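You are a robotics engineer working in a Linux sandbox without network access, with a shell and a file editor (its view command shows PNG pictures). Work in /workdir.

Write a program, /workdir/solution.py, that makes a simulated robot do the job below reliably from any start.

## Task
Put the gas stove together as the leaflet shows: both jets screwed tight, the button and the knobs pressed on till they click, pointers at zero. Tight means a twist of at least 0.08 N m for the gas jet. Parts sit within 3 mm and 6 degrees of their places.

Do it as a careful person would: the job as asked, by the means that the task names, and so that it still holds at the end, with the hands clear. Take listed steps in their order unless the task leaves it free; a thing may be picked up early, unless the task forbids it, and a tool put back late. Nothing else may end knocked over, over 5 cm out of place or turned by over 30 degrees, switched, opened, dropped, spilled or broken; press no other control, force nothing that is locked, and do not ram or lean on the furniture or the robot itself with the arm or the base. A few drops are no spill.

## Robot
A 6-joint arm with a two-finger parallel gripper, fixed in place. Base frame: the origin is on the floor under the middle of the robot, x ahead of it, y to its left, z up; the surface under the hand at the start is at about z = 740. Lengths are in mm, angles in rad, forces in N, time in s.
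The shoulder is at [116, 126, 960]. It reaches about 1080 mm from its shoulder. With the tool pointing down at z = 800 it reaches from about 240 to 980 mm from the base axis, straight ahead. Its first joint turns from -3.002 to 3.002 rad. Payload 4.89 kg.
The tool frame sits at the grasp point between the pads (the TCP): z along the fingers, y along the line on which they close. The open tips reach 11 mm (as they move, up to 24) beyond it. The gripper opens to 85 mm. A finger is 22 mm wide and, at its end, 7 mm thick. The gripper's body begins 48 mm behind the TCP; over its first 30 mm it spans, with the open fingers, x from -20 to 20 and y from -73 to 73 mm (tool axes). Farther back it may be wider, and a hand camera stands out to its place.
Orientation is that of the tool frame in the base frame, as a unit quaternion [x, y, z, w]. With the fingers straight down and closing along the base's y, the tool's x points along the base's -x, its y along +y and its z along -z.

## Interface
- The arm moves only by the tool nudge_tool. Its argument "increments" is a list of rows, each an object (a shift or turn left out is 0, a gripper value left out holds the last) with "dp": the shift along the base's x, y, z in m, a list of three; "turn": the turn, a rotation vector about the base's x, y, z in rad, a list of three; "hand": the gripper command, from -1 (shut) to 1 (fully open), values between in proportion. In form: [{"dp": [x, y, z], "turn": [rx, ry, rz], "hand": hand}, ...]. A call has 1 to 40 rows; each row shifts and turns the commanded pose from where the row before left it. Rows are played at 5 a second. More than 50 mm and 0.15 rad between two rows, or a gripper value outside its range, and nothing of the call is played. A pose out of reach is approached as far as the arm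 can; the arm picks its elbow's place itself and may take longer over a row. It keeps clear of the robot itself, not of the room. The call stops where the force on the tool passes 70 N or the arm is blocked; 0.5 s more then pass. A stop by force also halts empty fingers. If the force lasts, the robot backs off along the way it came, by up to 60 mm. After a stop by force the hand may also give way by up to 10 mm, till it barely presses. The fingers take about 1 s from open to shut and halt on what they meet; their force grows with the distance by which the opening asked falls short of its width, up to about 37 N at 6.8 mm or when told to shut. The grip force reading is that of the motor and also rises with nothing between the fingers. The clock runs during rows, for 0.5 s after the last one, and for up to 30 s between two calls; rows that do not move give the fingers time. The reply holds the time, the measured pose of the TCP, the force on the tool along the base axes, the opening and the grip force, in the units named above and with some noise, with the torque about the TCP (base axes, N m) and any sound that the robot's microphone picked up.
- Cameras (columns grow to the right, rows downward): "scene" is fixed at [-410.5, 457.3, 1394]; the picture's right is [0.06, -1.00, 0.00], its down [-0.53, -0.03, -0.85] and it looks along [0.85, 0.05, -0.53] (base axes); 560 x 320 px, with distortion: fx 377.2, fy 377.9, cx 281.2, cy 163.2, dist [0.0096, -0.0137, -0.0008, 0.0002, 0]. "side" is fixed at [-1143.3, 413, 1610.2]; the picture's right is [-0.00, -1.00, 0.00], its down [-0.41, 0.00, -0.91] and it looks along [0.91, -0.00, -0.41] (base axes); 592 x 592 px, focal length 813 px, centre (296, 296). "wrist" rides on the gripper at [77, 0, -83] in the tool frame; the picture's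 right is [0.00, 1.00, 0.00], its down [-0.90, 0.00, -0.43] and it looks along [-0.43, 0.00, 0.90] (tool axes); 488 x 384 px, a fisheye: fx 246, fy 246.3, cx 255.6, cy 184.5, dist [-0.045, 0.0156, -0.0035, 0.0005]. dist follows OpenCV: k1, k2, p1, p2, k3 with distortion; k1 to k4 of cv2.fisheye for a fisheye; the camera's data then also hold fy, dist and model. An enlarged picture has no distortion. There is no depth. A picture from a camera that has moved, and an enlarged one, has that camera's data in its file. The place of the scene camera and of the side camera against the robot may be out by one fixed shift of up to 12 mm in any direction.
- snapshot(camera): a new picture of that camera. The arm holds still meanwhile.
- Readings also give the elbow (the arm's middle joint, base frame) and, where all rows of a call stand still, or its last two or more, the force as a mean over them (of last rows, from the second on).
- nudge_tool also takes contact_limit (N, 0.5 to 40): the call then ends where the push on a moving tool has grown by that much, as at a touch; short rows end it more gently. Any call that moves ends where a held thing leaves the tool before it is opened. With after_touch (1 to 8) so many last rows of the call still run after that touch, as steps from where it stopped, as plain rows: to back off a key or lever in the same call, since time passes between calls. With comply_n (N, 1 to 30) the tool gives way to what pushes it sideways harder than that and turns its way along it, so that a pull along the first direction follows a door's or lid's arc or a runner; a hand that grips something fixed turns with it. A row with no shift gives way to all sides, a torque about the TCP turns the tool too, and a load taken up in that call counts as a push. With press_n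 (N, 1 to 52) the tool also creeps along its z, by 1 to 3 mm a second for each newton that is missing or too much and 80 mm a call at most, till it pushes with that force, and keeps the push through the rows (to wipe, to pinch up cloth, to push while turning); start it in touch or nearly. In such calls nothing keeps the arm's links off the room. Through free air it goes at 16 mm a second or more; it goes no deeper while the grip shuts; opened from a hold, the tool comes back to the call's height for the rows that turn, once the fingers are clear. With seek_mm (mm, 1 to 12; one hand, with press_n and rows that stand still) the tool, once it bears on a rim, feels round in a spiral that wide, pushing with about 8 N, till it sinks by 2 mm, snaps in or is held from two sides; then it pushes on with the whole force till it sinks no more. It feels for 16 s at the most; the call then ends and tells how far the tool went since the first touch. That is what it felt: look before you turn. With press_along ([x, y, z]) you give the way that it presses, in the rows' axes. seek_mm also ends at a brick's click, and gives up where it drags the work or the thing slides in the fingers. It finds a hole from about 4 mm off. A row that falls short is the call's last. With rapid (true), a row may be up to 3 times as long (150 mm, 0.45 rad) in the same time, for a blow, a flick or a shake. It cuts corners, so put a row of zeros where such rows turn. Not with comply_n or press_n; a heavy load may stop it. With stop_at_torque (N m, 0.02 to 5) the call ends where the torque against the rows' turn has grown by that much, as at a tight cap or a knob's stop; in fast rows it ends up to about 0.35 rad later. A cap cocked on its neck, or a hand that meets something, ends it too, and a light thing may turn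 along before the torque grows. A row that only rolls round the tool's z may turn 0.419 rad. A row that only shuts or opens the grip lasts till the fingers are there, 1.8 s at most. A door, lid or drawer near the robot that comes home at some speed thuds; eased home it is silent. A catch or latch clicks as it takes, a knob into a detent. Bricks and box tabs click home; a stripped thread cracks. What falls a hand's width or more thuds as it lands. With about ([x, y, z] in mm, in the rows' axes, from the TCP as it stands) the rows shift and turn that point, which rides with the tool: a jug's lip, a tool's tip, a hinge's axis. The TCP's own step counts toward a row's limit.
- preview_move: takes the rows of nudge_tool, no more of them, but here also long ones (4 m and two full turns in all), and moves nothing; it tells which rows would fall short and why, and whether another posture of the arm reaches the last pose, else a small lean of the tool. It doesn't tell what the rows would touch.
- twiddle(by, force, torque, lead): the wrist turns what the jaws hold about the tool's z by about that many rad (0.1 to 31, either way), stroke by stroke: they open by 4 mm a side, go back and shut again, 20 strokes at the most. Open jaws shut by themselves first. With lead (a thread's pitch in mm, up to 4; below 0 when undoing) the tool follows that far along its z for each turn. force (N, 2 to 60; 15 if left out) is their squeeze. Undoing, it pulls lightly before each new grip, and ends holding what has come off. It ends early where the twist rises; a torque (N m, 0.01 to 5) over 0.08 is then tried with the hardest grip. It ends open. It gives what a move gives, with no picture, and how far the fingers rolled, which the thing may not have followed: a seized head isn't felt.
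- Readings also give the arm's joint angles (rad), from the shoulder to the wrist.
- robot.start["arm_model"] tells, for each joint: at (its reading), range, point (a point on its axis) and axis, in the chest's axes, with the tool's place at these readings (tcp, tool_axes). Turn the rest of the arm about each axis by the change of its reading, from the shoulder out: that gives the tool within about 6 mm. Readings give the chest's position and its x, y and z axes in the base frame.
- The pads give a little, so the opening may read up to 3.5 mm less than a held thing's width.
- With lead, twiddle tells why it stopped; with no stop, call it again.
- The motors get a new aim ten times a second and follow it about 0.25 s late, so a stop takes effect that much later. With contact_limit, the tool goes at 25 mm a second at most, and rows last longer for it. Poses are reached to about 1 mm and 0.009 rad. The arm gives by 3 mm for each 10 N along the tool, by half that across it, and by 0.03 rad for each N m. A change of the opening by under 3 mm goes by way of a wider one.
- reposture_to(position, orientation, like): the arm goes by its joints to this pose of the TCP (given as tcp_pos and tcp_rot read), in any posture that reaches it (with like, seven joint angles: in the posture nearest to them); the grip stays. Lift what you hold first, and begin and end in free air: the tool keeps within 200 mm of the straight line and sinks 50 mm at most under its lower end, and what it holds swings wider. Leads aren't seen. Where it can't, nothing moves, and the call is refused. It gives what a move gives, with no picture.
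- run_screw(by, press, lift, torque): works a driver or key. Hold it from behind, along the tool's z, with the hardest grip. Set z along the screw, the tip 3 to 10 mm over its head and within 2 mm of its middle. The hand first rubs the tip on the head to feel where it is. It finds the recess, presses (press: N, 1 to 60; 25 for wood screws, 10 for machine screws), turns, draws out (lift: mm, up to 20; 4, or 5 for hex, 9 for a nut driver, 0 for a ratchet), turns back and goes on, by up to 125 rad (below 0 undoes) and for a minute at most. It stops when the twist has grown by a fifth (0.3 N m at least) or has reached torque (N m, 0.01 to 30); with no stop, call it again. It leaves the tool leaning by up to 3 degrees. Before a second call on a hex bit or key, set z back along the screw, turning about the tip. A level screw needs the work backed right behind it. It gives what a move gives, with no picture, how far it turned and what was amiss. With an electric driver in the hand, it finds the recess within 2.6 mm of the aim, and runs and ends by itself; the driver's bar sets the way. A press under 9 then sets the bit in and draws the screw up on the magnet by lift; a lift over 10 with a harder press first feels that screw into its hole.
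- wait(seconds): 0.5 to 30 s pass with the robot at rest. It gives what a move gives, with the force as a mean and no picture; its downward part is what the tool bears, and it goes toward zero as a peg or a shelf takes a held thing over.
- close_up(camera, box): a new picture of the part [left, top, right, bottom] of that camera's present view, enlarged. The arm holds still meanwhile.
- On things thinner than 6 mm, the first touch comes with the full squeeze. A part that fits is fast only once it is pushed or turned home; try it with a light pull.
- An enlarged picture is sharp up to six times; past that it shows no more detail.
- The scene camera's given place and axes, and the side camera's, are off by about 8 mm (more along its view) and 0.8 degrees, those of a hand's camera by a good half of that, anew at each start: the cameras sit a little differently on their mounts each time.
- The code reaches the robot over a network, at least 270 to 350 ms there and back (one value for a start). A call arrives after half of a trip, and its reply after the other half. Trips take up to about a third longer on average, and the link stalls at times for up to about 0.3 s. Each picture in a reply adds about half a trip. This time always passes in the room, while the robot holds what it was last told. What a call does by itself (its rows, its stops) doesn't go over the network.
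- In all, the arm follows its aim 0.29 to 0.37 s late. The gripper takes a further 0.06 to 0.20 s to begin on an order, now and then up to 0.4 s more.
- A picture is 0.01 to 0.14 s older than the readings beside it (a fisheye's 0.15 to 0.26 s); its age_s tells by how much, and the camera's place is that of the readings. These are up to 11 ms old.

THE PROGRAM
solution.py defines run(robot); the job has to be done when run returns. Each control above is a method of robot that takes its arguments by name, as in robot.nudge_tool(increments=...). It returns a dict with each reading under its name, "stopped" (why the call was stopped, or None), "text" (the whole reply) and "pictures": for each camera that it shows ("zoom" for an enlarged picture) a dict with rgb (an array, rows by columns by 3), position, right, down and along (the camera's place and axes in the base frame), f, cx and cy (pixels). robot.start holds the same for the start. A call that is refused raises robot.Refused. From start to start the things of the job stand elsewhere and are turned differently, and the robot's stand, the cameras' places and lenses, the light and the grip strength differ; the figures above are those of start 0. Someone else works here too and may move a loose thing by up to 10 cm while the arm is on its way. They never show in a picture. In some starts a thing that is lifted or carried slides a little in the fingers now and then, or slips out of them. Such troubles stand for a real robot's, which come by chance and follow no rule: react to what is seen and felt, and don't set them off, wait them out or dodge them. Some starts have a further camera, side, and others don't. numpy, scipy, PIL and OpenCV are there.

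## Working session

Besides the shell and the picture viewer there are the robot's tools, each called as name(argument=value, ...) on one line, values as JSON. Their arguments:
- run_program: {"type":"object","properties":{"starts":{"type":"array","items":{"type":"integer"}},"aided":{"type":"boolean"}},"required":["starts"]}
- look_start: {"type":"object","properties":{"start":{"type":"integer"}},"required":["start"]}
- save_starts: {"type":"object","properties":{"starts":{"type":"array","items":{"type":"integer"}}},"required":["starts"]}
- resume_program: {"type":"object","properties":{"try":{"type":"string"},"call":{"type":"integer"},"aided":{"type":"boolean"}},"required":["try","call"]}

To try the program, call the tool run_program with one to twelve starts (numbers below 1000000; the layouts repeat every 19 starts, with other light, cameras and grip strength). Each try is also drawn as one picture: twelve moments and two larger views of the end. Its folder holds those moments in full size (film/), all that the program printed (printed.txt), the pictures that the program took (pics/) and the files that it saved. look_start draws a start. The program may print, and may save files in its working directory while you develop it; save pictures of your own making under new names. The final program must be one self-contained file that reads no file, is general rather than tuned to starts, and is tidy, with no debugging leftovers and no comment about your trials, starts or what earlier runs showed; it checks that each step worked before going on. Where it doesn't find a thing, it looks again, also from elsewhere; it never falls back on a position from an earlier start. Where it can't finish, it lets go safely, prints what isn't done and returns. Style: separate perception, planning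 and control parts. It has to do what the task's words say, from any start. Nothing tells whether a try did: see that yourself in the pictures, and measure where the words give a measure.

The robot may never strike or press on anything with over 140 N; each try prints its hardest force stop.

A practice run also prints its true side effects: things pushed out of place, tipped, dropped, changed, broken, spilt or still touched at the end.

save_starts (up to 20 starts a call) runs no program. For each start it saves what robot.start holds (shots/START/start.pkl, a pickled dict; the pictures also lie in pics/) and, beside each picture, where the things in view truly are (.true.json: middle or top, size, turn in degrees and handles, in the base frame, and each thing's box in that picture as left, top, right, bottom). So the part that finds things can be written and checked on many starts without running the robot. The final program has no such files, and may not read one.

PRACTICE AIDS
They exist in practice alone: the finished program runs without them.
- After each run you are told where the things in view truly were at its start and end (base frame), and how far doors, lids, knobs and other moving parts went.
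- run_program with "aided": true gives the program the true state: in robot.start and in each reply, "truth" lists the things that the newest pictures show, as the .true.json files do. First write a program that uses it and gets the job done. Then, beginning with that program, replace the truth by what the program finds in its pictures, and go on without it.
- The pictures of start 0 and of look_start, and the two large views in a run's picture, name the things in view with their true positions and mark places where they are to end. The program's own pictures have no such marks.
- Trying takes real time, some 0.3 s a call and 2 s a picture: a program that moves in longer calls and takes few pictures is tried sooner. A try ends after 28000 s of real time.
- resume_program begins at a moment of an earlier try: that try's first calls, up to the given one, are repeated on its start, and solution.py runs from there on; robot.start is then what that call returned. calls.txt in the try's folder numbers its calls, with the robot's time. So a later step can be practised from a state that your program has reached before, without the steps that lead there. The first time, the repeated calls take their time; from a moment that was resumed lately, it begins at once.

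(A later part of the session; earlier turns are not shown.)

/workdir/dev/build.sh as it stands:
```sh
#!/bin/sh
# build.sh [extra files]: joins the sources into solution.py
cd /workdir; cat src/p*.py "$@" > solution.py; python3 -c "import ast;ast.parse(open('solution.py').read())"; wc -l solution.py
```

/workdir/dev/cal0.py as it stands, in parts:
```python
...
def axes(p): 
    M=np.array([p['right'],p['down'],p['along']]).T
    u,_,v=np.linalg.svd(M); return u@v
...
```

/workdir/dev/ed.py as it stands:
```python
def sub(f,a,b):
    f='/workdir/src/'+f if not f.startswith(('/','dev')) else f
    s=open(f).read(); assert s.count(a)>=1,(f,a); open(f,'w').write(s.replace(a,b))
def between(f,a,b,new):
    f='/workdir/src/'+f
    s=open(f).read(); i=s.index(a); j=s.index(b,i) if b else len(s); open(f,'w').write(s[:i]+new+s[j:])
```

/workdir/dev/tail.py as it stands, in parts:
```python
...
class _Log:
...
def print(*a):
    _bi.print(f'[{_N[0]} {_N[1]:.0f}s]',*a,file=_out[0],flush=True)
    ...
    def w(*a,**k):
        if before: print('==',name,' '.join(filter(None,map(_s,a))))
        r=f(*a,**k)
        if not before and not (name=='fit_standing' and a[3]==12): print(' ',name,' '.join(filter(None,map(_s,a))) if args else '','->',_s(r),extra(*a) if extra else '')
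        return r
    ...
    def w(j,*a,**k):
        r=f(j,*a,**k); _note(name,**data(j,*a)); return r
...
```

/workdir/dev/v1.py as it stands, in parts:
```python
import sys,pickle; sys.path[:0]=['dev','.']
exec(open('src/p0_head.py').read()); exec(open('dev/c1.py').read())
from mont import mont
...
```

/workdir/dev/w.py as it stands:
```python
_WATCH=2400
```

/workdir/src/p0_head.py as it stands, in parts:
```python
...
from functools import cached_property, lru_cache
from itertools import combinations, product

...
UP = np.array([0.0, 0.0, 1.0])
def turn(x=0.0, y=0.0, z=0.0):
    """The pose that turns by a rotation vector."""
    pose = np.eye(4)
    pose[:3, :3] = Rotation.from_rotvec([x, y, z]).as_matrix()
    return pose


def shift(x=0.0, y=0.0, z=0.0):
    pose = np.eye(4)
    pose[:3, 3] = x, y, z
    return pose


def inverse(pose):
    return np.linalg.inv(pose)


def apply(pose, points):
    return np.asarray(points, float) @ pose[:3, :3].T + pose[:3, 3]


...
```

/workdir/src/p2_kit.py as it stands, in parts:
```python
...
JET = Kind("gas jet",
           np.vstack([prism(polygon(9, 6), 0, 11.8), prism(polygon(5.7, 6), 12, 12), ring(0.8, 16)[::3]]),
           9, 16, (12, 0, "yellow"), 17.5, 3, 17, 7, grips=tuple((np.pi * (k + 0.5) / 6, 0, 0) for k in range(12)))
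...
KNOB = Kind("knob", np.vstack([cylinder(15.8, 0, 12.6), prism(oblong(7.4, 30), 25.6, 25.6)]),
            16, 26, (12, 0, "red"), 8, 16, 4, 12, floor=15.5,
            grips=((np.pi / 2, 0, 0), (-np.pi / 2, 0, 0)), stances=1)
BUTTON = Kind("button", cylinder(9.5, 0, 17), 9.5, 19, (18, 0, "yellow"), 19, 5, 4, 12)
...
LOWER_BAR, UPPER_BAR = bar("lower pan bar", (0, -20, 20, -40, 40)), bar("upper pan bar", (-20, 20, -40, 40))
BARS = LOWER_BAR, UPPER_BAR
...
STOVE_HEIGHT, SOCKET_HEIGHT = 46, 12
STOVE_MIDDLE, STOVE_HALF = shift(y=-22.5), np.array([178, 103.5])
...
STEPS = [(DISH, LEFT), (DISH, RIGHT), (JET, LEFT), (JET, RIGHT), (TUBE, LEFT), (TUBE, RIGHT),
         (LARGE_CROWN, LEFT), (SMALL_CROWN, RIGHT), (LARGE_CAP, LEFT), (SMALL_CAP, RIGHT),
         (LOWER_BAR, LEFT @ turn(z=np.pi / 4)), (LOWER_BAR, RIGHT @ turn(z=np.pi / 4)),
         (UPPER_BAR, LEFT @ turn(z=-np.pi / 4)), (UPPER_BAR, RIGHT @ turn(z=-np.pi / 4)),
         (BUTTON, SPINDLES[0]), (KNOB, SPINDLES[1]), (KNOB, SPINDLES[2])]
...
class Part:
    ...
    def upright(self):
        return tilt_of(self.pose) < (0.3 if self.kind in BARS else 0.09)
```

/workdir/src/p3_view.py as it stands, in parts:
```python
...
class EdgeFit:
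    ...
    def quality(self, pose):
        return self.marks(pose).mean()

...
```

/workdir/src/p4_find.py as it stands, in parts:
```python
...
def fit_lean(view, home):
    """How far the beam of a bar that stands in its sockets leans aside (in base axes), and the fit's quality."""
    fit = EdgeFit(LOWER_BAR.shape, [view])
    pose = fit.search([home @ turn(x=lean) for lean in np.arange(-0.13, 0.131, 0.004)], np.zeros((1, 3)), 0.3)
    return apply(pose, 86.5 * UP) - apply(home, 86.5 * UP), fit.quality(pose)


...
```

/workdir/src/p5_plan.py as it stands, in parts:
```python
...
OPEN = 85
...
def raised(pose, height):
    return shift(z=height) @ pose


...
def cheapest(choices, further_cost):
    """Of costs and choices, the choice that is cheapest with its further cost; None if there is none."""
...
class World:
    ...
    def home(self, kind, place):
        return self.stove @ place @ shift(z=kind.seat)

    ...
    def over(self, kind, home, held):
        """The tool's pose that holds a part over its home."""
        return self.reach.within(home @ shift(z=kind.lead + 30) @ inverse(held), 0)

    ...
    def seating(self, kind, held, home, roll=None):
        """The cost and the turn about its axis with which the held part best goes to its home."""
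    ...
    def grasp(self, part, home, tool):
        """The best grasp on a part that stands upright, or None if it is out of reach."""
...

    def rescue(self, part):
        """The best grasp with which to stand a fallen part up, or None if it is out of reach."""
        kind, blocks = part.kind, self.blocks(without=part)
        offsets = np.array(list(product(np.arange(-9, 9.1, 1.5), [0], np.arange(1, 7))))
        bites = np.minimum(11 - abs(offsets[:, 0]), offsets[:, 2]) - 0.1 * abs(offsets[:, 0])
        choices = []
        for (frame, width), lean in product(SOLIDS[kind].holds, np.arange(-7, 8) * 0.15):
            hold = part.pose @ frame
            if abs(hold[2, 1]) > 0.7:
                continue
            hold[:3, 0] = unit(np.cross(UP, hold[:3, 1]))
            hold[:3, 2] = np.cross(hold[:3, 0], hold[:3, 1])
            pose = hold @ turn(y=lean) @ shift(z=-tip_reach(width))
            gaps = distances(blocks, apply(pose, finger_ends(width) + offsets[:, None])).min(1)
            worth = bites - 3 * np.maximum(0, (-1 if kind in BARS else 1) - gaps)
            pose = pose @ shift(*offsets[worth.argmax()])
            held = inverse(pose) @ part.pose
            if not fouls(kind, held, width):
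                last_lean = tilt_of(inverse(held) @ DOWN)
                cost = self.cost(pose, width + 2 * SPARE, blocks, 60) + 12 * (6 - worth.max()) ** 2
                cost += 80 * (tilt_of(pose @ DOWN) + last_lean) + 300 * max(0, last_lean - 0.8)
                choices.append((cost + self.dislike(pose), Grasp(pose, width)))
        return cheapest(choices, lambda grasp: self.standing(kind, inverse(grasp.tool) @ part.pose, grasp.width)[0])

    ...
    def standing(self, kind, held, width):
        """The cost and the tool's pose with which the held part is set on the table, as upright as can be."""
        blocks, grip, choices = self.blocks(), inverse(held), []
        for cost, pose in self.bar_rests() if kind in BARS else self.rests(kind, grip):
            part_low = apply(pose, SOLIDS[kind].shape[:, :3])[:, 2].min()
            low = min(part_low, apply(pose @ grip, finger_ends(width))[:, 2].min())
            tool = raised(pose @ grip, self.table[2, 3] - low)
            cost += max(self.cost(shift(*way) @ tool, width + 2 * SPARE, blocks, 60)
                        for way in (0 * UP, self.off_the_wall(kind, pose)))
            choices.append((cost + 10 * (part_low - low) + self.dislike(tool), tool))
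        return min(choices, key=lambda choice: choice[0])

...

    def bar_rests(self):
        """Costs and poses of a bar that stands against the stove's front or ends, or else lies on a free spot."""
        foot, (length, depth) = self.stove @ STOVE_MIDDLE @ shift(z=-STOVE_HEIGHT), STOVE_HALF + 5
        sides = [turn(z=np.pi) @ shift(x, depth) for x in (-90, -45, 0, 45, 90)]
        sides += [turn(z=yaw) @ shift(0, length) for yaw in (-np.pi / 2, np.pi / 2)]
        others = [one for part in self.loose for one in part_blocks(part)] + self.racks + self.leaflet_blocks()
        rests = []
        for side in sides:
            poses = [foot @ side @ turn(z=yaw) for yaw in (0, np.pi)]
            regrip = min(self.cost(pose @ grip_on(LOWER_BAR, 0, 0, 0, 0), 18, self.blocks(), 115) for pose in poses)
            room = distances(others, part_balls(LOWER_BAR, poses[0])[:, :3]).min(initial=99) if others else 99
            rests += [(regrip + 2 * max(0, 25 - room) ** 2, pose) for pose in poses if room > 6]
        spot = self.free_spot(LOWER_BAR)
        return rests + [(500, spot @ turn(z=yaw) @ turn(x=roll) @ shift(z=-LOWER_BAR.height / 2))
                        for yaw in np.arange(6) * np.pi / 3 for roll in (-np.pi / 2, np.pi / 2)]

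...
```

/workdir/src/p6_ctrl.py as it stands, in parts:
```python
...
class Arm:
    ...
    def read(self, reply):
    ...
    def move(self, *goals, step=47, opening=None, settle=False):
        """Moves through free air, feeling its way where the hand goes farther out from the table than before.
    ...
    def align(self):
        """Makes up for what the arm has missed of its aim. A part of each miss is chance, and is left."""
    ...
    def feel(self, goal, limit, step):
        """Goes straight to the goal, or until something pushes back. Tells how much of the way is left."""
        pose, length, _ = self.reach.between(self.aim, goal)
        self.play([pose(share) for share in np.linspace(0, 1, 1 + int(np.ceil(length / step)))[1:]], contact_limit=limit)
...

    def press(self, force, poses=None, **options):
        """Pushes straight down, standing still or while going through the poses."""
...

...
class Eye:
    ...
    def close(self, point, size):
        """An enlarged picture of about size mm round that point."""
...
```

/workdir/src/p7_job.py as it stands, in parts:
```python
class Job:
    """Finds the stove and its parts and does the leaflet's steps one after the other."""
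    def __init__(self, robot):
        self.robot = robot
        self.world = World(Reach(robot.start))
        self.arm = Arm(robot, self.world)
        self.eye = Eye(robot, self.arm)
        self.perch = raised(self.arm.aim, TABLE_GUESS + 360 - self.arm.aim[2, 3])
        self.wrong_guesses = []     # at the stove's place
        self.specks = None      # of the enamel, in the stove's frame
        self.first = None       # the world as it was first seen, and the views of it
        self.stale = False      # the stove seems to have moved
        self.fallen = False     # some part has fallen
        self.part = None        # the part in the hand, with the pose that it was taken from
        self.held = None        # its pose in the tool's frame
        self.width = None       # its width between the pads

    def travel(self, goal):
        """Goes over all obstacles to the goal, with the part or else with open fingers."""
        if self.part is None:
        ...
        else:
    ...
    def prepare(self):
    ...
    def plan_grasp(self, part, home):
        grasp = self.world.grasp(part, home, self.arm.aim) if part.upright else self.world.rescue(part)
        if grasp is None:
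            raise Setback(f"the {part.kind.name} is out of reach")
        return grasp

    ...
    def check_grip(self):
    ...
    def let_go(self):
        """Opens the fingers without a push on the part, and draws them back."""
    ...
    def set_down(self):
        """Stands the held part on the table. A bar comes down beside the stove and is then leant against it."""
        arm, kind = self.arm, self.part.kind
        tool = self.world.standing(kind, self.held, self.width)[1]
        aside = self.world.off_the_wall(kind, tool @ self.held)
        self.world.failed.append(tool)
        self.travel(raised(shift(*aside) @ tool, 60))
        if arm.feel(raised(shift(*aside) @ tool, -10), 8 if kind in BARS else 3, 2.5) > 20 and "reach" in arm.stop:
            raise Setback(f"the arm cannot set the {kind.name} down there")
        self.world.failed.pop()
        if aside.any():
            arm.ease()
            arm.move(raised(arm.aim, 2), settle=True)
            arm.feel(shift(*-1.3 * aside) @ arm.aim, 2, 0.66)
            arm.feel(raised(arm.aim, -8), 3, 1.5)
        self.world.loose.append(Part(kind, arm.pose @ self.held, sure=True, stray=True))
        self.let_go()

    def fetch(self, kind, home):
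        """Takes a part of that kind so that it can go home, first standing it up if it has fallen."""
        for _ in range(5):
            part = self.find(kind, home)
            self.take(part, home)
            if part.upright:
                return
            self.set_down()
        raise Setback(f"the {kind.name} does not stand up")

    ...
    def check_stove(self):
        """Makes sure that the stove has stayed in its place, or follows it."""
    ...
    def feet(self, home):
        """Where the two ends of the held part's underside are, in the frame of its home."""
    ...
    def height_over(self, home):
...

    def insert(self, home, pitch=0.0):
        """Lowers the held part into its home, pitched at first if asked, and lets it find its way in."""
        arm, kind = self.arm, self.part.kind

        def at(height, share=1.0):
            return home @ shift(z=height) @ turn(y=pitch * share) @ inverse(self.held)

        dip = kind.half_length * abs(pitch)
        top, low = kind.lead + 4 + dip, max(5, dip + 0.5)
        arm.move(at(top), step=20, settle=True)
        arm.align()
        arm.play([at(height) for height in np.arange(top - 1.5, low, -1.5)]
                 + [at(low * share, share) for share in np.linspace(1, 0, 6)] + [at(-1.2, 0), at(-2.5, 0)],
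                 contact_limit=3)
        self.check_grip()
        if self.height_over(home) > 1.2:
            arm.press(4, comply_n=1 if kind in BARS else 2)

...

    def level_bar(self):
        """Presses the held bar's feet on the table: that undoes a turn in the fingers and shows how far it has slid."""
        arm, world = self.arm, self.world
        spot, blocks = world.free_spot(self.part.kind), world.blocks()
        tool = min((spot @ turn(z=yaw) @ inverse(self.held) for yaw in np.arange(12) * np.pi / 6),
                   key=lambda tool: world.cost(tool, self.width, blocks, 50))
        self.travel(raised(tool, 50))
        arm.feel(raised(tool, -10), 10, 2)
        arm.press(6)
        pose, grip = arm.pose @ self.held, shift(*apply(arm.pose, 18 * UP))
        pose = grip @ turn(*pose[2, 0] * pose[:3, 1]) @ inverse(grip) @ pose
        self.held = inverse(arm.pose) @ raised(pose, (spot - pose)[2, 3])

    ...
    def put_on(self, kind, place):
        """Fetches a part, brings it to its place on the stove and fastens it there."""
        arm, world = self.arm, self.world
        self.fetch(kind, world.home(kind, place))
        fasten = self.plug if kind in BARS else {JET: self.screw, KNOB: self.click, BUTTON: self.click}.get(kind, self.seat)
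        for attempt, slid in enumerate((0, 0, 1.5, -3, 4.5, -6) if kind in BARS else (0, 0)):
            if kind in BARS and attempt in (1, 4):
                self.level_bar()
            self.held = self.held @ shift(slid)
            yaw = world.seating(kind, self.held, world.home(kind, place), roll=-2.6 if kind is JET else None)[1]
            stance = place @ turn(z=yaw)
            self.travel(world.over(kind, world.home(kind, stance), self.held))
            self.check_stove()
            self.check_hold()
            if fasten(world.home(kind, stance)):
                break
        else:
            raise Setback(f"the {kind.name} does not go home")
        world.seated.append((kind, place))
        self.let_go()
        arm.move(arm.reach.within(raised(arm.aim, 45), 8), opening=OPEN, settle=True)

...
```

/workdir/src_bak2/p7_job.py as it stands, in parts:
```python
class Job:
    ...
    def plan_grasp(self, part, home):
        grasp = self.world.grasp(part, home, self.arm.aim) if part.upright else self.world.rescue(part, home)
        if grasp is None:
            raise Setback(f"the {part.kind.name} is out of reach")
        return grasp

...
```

```bash
cd /workdir; cat > dev/notch.py <<'E'
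import sys,re
for r in sys.argv[1:]:
    print('##',r); o=[]
    for l in open(f'/workdir/runs/{r}/out.txt'):
        l=re.sub(' +',' ',l.strip()); t=l.split('s] ',1)[-1]
        if t.startswith('fit_lean'): o=['L'+t.split('-> ')[1]]
        elif t.startswith(('insert','sway')):
            f=eval(t.split('feet ')[1]); o.append(t[0]+'(%.1f %.1f)'%(f[0][2],f[1][2]) if len(f)>1 else '')
        elif t.startswith('S ') or 'Trace' in t or 'Error' in t or 'Setback' in t: print(t,' '.join(o)); o=[]
        elif t.startswith('take ->'): print(t[:70])
E
python3 dev/notch.py 032_start8 032_start12
```

```text
## 032_start8
take -> None w 6.2 tool (324.1 808.4 881.3 y34.2 t0.1)
take -> None w 6.0 tool (835.2 261.4 880.8 y-154.1 t0.3)
take -> None w 5.8 tool (332.4 863.2 881.1 y-146.0 t9.1)
S 12 1.3 0 True [0.1, 0.5] L[-0,-1 0.62] i(6.3 11.5) s(8.4 9.6) s(0.1 0.5)
S 12 -1.3 0 True [0.0, -0.0] L[-0,-5 0.63] i(0.1 8.0) s(0.0 -0.0)
S 12 0 0 True [-0.0, 0.1] L[0,5 0.61] i(10.3 0.6) s(-0.0 0.1)
S 12 2.5 0 False [8.6, 9.6] L[0,6 0.61] i(11.5 6.2) s(8.9 9.0) s(8.9 9.4)
S level (0.3 -0.0 0.0 y0.0 t0.2) 
S 12 0 0.012 True [-0.0, 0.1] L[0,7 0.62] i(-0.0 0.1)
S 12 -1.3 0 True [0.6, 1.3] L[0,6 0.60] i(11.1 1.5) s(0.6 1.3)
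S 12 0 0 True [1.0, 1.0] L[-0,-5 0.60] i(1.0 1.0)
take -> None w 6.3 tool (837.1 218.5 880.4 y26.0 t0.5)
S 13 1.3 0 True [-0.7, 0.2] L[-0,-0 0.76] i(-0.7 0.2)
S 13 -1.3 0 False [8.9, 8.3] L[0,4 0.76] i(7.2 10.4) s(8.7 8.6) s(8.7 8.6)
S 13 0 0 True [-0.1, -0.2] L[0,6 0.75] i(2.8 15.0) s(8.6 8.6) s(-0.1 -0.2)
S 13 2.5 0 True [-0.6, 0.1] L[-0,-6 0.76] i(7.5 0.4) s(-0.6 0.1)
S level (0.3 0.0 0.1 y-0.0 t0.2) 
S 13 0 0.012 True [0.9, 0.9] L[-0,-6 0.77] i(15.2 2.9) s(8.3 8.2) s(0.9 0.9)
S 13 -1.3 0 False [8.4, 8.1] L[0,4 0.77] i(9.2 12.2) s(8.1 8.4) s(8.4 8.1)
S 13 0 0 False [9.3, 7.7] L[0,5 0.76] i(2.9 13.9) s(8.4 8.5) s(9.0 8.9)
## 032_start12
take -> None w 6.0 tool (266.9 713.8 882.0 y44.4 t0.4)
take -> None w 5.9 tool (883.5 240.7 882.9 y-140.6 t0.2)
take -> None w 6.3 tool (266.9 769.7 880.4 y-135.3 t0.1)
S 12 1.3 0 True [0.2, -0.1] L[-0,-0 0.56] i(6.2 7.9) s(0.2 -0.1)
S 12 -1.3 0 False [9.5, 8.2] L[0,5 0.60] i(5.9 12.1) s(9.1 9.1) s(9.4 8.5)
S 12 0 0 True [-0.0, 0.8] L[0,7 0.69] i(-0.0 0.8)
S 12 2.5 0 False [9.3, 8.3] L[-0,-5 0.66] i(12.1 6.0) s(9.2 8.9) s(8.9 8.6)
S level (-0.1 0.0 0.1 y0.0 t0.1) 
S 12 0 0.012 True [-0.1, 0.3] L[-0,-7 0.63] i(-0.1 0.3)
S 12 -1.3 0 True [0.4, -0.1] L[-0,-7 0.67] i(0.4 -0.1)
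S 12 0 0 True [0.1, 0.2] L[-0,-7 0.70] i(0.1 0.2)
take -> None w 6.2 tool (892.9 197.4 881.1 y39.6 t0.3)
S 13 1.3 0 True [0.1, 0.9] L[0,0 0.75] i(0.1 0.9)
S 13 -1.3 0 False [11.5, 18.7] L[-0,-6 0.80] i(11.5 18.7)
S 13 0 0 True [0.5, 0.2] L[-0,-8 0.77] i(0.5 0.2)
S 13 2.5 0 True [0.4, -0.1] L[-0,-7 0.78] i(3.9 22.8) s(0.4 -0.1)
S level (-0.0 -0.0 -0.3 y0.0 t0.0) 
S 13 0 0.012 False [8.1, 9.5] L[0,5 0.76] i(13.0 4.8) s(9.0 8.9) s(8.3 9.5)
S 13 -1.3 0 True [-0.1, -0.2] L[0,7 0.68] i(15.1 -0.1) s(-0.1 -0.2)
S 13 0 0 True [0.7, -0.3] L[0,7 0.72] i(0.7 -0.3)
```

```bash
cd /workdir; python3 - <<'E'
exec(open('dev/ed.py').read())
between('p7_job.py','''    def insert(''','''    def level_bar(''','''    def insert(self, home):
        """Lowers the held part into its home and lets it find its way in."""
        arm, kind, tool = self.arm, self.part.kind, home @ inverse(self.held)
        arm.move(raised(tool, kind.lead + (12 if kind in BARS else 4)), step=20, settle=True)
        arm.align()
        arm.feel(raised(tool, -2.5), 3, 1.3)
        self.check_grip()
        if self.height_over(home) > 1.2:
            arm.press(4, comply_n=1 if kind in BARS else 2)

    def seat(self, home):
        """Puts a part that only rests in its place into it. Tells whether it went home."""
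        self.insert(home)
        if self.height_over(home) > 1.5:
            self.arm.press(8, **(dict(comply_n=1) if self.part.kind in BARS else dict(seek_mm=3)))
        return self.height_over(home) < (7 if self.part.kind in BARS else 2)

    def cross(self, home):
        """Puts an upper bar across the lower one, which may lean aside in its sockets. Tells whether it went home.

        Canted a little, its notch catches the lower beam beside that beam's own notch and draws it upright.
        Then the feet enter their sockets, and the bar rights itself until the two notches meet.
        """
        arm = self.arm

        def at(along, height, cant=0.035):
            return home @ shift(along, 0, height) @ turn(x=cant) @ inverse(self.held)

        view = self.eye.close(apply(home, 60 * UP), 190)
        lean = fit_lean(view, home @ turn(z=np.pi / 2)) @ home[:3, 0]
        arm.move(at(lean, 28), step=20, settle=True)
        arm.align()
        arm.feel(at(lean, SOCKET_HEIGHT + 1), 3, 1.3)
        for end in np.copysign(9.5, lean) * np.array([1, -1]):
            if self.height_over(home) > 15.3:
                way = end - self.feet(home)[:, 0].mean()
                arm.press(3, [shift(*step * home[:3, 0]) @ arm.aim for step in np.linspace(0, way, 8 + int(abs(way)))],
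                          contact_limit=6)
                arm.press(3, [arm.aim] * 5, comply_n=1)
        if self.height_over(home) > 15.3:
            return False
        arm.move(at(self.feet(home)[:, 0].mean(), SOCKET_HEIGHT + 2), at(0, SOCKET_HEIGHT + 2), step=3, settle=True)
        arm.align()
        arm.feel(at(0, 6), 3, 1.3)
        if self.height_over(home) > SOCKET_HEIGHT - 2:
            arm.press(4, comply_n=1)
        along, _, height = apply(inverse(home) @ arm.aim @ self.held, 0 * UP)
        arm.press(4, [at(along, height, cant) for cant in np.r_[np.linspace(0.035, -0.015, 16), -0.007, 0, 0, 0]])
        if self.height_over(home) > 1.5:
            arm.press(8, comply_n=1)
        return self.height_over(home) < 7

''')
sub('p7_job.py','fasten = self.plug if kind in BARS else {JET: self.screw, KNOB: self.click, BUTTON: self.click}.get(kind, self.seat)','fasten = {JET: self.screw, UPPER_BAR: self.cross, KNOB: self.click, BUTTON: self.click}.get(kind, self.seat)')
sub('p4_find.py','''leans aside (in base axes), and the fit's quality."""''','''leans aside, in base axes."""''')
sub('p4_find.py','return apply(pose, 86.5 * UP) - apply(home, 86.5 * UP), fit.quality(pose)','return LOWER_BAR.height * (pose - home)[:3, 2]')
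sub('dev/tail.py',"'plug'","'cross'")
E
cat > dev/x_notch.py <<'E'
_WATCH=900
def _exp(j):
    j.prepare(); w=j.world; a=j.arm; rng=np.random.default_rng(1)
    for st in (10,11): j.put_on(*STEPS[st])
    fl=fit_lean; err=[0.0]
    globals()['fit_lean']=lambda view,home: fl(view,home)+err[0]*home[:3,1]
    pl=a.play; H=[None]; tr=[]
    def play(poses,opening=None,**o):
        r=pl(poses,opening,**o)
        if o and poses and H[0] is not None: tr.append(('p' if 'press_n' in o else 'f')+'%.1f/%.1f'%tuple(j.feet(H[0]).mean(0)[[0,2]])+'!'*(not r))
        return r
    a.play=play
    for st in (12,13):
        kind,place=STEPS[st]; j.fetch(kind,w.home(kind,place))
        stance=place@turn(z=w.seating(kind,j.held,w.home(kind,place))[1])
        for n,(e,ey) in enumerate([(1.3,0),(-1.3,0),(0,0),(2.5,0),(0,0.01),(-1.3,0),(0,-0.01)]):
            true=j.held
            j.travel(w.over(kind,w.home(kind,stance),j.held)); j.check_stove(); home=w.home(kind,stance)
            err[0]=e; j.held=true@turn(x=ey); H[0]=home; tr.clear(); ok=j.cross(home); j.held=true; H[0]=None
            print('S',st,e,ey,ok,*tr)
            if n==6 and ok: break
            p=0.07*rng.choice([-1,1]) if ok else 0
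            if ok: a.play([home@shift(z=h)@turn(y=p*min(1,h/6))@inverse(j.held) for h in (1,2,3,4,5,6,6,7,8,10,13,17,22,30)])
        w.seated.append((kind,place)); j.let_go(); a.move(raised(a.aim,45),opening=OPEN)
Job.run=_exp
E
sed -i "/take ->/d" dev/notch.py
dev/build.sh dev/tail.py dev/x_notch.py
```

```text
2353 solution.py
```

run_program(starts=[8,12], aided=true)

```text
start 8: the program ran to its end; ended at 681 s after 281 calls; force stops 0; side effects: none; picture: runs/033_start8/film.png
truly, at the start (base frame, mm): gas stove body middle [526.0, 483.0, 775.0], turned -45.0 degrees; drip dish middle [389.0, 726.0, 749.0], turned -53.0 degrees; mixer tube middle [341.0, 363.0, 760.0], turned 130.0 degrees; large flame crown middle [144.0, 658.0, 752.0], turned 134.0 degrees; large burner cap middle [214.0, 437.0, 747.0], turned 173.0 degrees; lower pan bar middle [324.0, 810.0, 793.0], turned 34.0 degrees; upper pan bar middle [301.0, 843.0, 793.0], turned 34.0 degrees; drip dish middle [766.0, 350.0, 749.0], turned -44.0 degrees; mixer tube middle [750.0, 465.0, 760.0], turned -114.0 degrees; small flame crown middle [728.0, 141.0, 752.0], turned -105.0 degrees; small burner cap middle [554.0, 90.0, 747.0], turned 137.0 degrees; lower pan bar middle [836.0, 262.0, 793.0], turned 26.0 degrees; upper pan bar middle [853.0, 226.0, 793.0], turned 26.0 degrees; gas jet middle [277.0, 494.0, 748.0], turned 62.0 degrees; stove knob middle [257.0, 685.0, 753.0], turned 117.0 degrees; gas jet middle [524.0, 267.0, 748.0], turned -164.0 degrees
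truly, at the end (base frame, mm): gas stove body middle [526.0, 483.0, 775.0], turned -45.0 degrees; drip dish middle [389.0, 726.0, 749.0], turned -53.0 degrees; mixer tube middle [341.0, 363.0, 760.0], turned 130.0 degrees; large flame crown middle [144.0, 658.0, 752.0], turned 134.0 degrees; large burner cap middle [214.0, 437.0, 747.0], turned 173.0 degrees; lower pan bar middle [472.0, 557.0, 834.0], turned 0.0 degrees; upper pan bar middle [472.0, 557.0, 834.0], turned -90.0 degrees; drip dish middle [766.0, 350.0, 749.0], turned -44.0 degrees; mixer tube middle [750.0, 465.0, 760.0], turned -114.0 degrees; small flame crown middle [728.0, 141.0, 752.0], turned -105.0 degrees; small burner cap middle [554.0, 90.0, 747.0], turned 137.0 degrees; lower pan bar middle [599.0, 429.0, 834.0], turned 180.0 degrees; upper pan bar middle [599.0, 430.0, 834.0], turned 90.0 degrees; gas jet middle [277.0, 494.0, 748.0], turned 62.0 degrees; stove knob middle [257.0, 685.0, 753.0], turned 117.0 degrees; gas jet middle [524.0, 267.0, 748.0], turned -164.0 degrees

start 12: the program ran to its end; ended at 696 s after 289 calls; force stops 0; side effects: none; picture: runs/033_start12/film.png
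truly, at the start (base frame, mm): gas stove body middle [601.0, 459.0, 775.0], turned -47.0 degrees; drip dish middle [427.0, 745.0, 749.0], turned -41.0 degrees; mixer tube middle [427.0, 238.0, 760.0], turned -85.0 degrees; large flame crown middle [401.0, 601.0, 752.0], turned -47.0 degrees; large burner cap middle [159.0, 482.0, 747.0], turned -62.0 degrees; lower pan bar middle [267.0, 713.0, 793.0], turned 45.0 degrees; upper pan bar middle [239.0, 741.0, 793.0], turned 45.0 degrees; drip dish middle [817.0, 307.0, 749.0], turned -42.0 degrees; mixer tube middle [459.0, 334.0, 760.0], turned -22.0 degrees; small flame crown middle [636.0, 62.0, 752.0], turned 99.0 degrees; small burner cap middle [1001.0, 157.0, 747.0], turned 107.0 degrees; lower pan bar middle [883.0, 241.0, 793.0], turned 39.0 degrees; upper pan bar middle [908.0, 210.0, 793.0], turned 39.0 degrees; gas jet middle [216.0, 395.0, 748.0], turned 123.0 degrees; stove knob middle [335.0, 650.0, 753.0], turned -101.0 degrees; stove knob middle [740.0, 172.0, 753.0], turned 18.0 degrees
truly, at the end (base frame, mm): gas stove body middle [601.0, 459.0, 775.0], turned -47.0 degrees; drip dish middle [427.0, 745.0, 749.0], turned -41.0 degrees; mixer tube middle [427.0, 238.0, 760.0], turned -85.0 degrees; large flame crown middle [401.0, 601.0, 752.0], turned -47.0 degrees; large burner cap middle [159.0, 482.0, 747.0], turned -62.0 degrees; lower pan bar middle [550.0, 534.0, 834.0], turned -2.0 degrees; upper pan bar middle [549.0, 534.0, 834.0], turned -92.0 degrees; drip dish middle [817.0, 307.0, 749.0], turned -42.0 degrees; mixer tube middle [459.0, 334.0, 760.0], turned -22.0 degrees; small flame crown middle [636.0, 62.0, 752.0], turned 99.0 degrees; small burner cap middle [1001.0,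 157.0, 747.0], turned 107.0 degrees; lower pan bar middle [672.0, 402.0, 834.0], turned 178.0 degrees; upper pan bar middle [671.0, 402.0, 834.0], turned 88.0 degrees; gas jet middle [216.0, 395.0, 748.0], turned 123.0 degrees; stove knob middle [335.0, 650.0, 753.0], turned -101.0 degrees; gas jet middle [687.0, 242.0, 748.0], turned 37.0 degrees
```

```bash
cd /workdir; python3 dev/notch.py 033_start8 033_start12
```

```text
## 033_start8
S 12 1.3 0 True f-1.8/18.2! p-9.4/18.4 p-9.5/18.2 p8.3/16.0 p8.6/12.0 f-0.0/11.3! p0.5/9.0 p0.5/0.0 L-0,0
S 12 -1.3 0 True f-3.9/13.7 f0.7/9.4! p1.3/0.1 L0,-6
S 12 0 0 True f5.8/12.3 f-0.3/9.2! p-0.1/0.1 L-0,6
S 12 2.5 0 True f3.4/17.7! p9.0/12.1 p8.7/12.2 f-0.4/8.9! p-0.2/-0.1 L-0,6
S 12 0 0.01 True f7.9/13.8 f0.2/8.9! p1.0/0.2 L-0,7
S 12 -1.3 0 True f-4.1/14.2 f-0.4/9.0! p-0.1/0.2 L0,-6
S 12 0 -0.01 True f-6.9/13.4 f0.1/8.7! p0.4/0.3 L0,-6
S 13 1.3 0 True f-1.9/18.5! p-8.2/18.2 p-8.3/18.3 p7.8/15.8 p7.8/12.2 f-0.0/9.3! p-0.4/0.1 L0,-1
S 13 -1.3 0 True f9.3/13.5 f-0.2/10.9! p-0.4/9.0 p-0.4/0.1 L0,-7
S 13 0 0 True f6.6/12.5 f-0.6/9.1! p-0.1/0.1 L0,-6
S 13 2.5 0 True f-8.1/12.4 f-0.9/9.3! p-0.9/0.1 L-0,5
S 13 0 0.01 True f-8.8/13.9 f0.0/9.0! p-0.8/0.0 L-0,8
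S 13 -1.3 0 True f8.7/18.1! p8.2/18.1 p8.2/18.4 p-8.1/16.6 p-8.2/12.2 f1.0/11.8! p0.2/8.9 p0.2/0.1 L0,-6
S 13 0 -0.01 True f-7.0/12.7 f-0.5/9.1! p-1.4/0.2 L-0,8
## 033_start12
S 12 1.3 0 True f6.2/16.0! p7.4/15.5 p7.3/15.8 p-3.6/10.4! p-3.7/10.5 f1.2/10.6! p0.3/8.2 p0.4/-0.0 L-0,-7
S 12 -1.3 0 True f-5.0/13.9 f0.4/9.0! p0.3/0.0 L0,6
S 12 0 0 True f7.4/13.5 f1.0/11.5! p0.1/9.0 p-0.6/-0.0 L-0,-7
S 12 2.5 0 True f5.7/17.7! p8.2/12.3 p8.3/11.9 f0.2/9.1! p0.4/-0.3 L-0,-9
S 12 0 0.01 False f6.5/14.3 f-0.1/12.0! p0.3/9.2 p-0.6/8.8 p-0.7/8.9 L-0,-7
S 12 -1.3 0 True f9.7/18.2! p9.0/18.1 p9.0/18.1 p-7.7/12.1! p-7.6/12.1 f-0.1/9.0! p0.4/-0.2 L-0,-8
S 12 0 -0.01 True f-6.8/12.9 f-0.1/12.2! p0.0/11.9 p0.2/-0.1 L0,7
S 13 1.3 0 True f-2.7/18.2! p-8.3/18.2 p-8.4/18.2 p8.2/16.6 p8.2/12.2 f0.2/11.3! p0.4/8.9 p0.2/0.1 L-0,-1
S 13 -1.3 0 True f-5.1/13.5 f0.6/9.0! p0.1/0.6 L-0,-6
S 13 0 0 True f4.6/13.8 f0.1/8.9! p-0.2/0.3 L0,5
S 13 2.5 0 True f2.3/18.1! p9.7/13.0 p8.9/12.3 f-0.4/11.3! p-0.2/8.8 p-0.2/-0.0 L0,5
S 13 0 0.01 True f-6.3/12.5 f1.0/9.2! p1.2/0.1 L-0,-6
S 13 -1.3 0 True f-6.1/12.3 f0.5/10.4! p1.5/9.0 p1.5/0.2 L-0,-8
S 13 0 -0.01 True f4.5/18.2! p9.3/15.5 p9.1/12.1 f0.3/11.2! p0.1/8.9 p0.3/0.0 L0,6
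```

```bash
cd /workdir; python3 - <<'E'
exec(open('dev/ed.py').read())
sub('p7_job.py','''        arm = self.arm

        def at(along, height, cant=0.035):
            return home @ shift(along, 0, height) @ turn(x=cant) @ inverse(self.held)
''','''        arm, side = self.arm, next(self.sides)

        def at(along, height, cant=0.035):
            return home @ shift(along, 0, height) @ turn(x=side * cant) @ inverse(self.held)
''')
sub('p7_job.py','''        self.part = None        # the part in the hand''','''        self.sides = cycle((1, -1))     # to which an upper bar is canted
        self.part = None        # the part in the hand''')
sub('p0_head.py','combinations, product','combinations, cycle, product')
sub('p7_job.py','else self.world.rescue(part)','else self.world.rescue(part, home)')
sub('p7_job.py','''            if part.upright:
                return
            self.set_down()''','''            if part.upright or self.world.can_go_home(kind, self.held, self.width, home):
                return
            self.set_down()''')
sub('p5_plan.py','''    def rescue(self, part):
        """The best grasp with which to stand a fallen part up, or None if it is out of reach."""
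''','''    def can_go_home(self, kind, held, width, home):
        """Whether a part that had fallen needs no new grip: it is a bar, held by its flanks and well from above."""
        return kind in BARS and width == kind.width and self.seating(kind, held, home)[0] < 200

    def rescue(self, part, home):
        """The best grasp with which to stand a fallen part up, or None if it is out of reach."""
        def further_cost(grasp):
            held = inverse(grasp.tool) @ part.pose
            return 0 if self.can_go_home(kind, held, grasp.width, home) else 200 + self.standing(kind, held, grasp.width)[0]

''')
sub('p5_plan.py','return cheapest(choices, lambda grasp: self.standing(kind, inverse(grasp.tool) @ part.pose, grasp.width)[0])','return cheapest(choices, further_cost)')
sub('p5_plan.py','self.bar_rests() if kind in BARS','self.bar_rests(0.04 * (width == kind.width)) if kind in BARS')
sub('p5_plan.py','''    def bar_rests(self):
        """Costs and poses of a bar that stands against''','''    def bar_rests(self, lean):
        """Costs and poses of a bar that leans against''')
sub('p5_plan.py','poses = [foot @ side @ turn(z=yaw) for','poses = [foot @ side @ turn(x=lean) @ turn(z=yaw) for')
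sub('p5_plan.py','STOVE_HALF + 5\n','STOVE_HALF + 5 + lean * STOVE_HEIGHT\n')
sub('p5_plan.py','''        foot, (length, depth) = self.stove @ STOVE_MIDDLE @ shift(z=-STOVE_HEIGHT), STOVE_HALF + 5 + lean * STOVE_HEIGHT
''','''        foot = self.stove @ STOVE_MIDDLE @ shift(z=-STOVE_HEIGHT)
        length, depth = STOVE_HALF + 5 + lean * STOVE_HEIGHT
''')
sub('p7_job.py','arm.feel(shift(*-1.3 * aside) @ arm.aim, 2, 0.66)','arm.feel(shift(*-1.35 * aside) @ arm.aim, 2, 0.68)')
E
grep -n "import" src/p0_head.py; python3 -m pyflakes --version; dev/build.sh dev/w.py dev/tail.py
```

```text
6:from collections import Counter, namedtuple
7:from dataclasses import dataclass, field, replace
8:from functools import cached_property, lru_cache
9:from itertools import combinations, cycle, product
11:import cv2
12:import numpy as np
13:from scipy.linalg import block_diag
14:from scipy.optimize import least_squares
15:from scipy.spatial import cKDTree
16:from scipy.spatial.transform import Rotation
2339 solution.py
python3.13: No module named pyflakes
```

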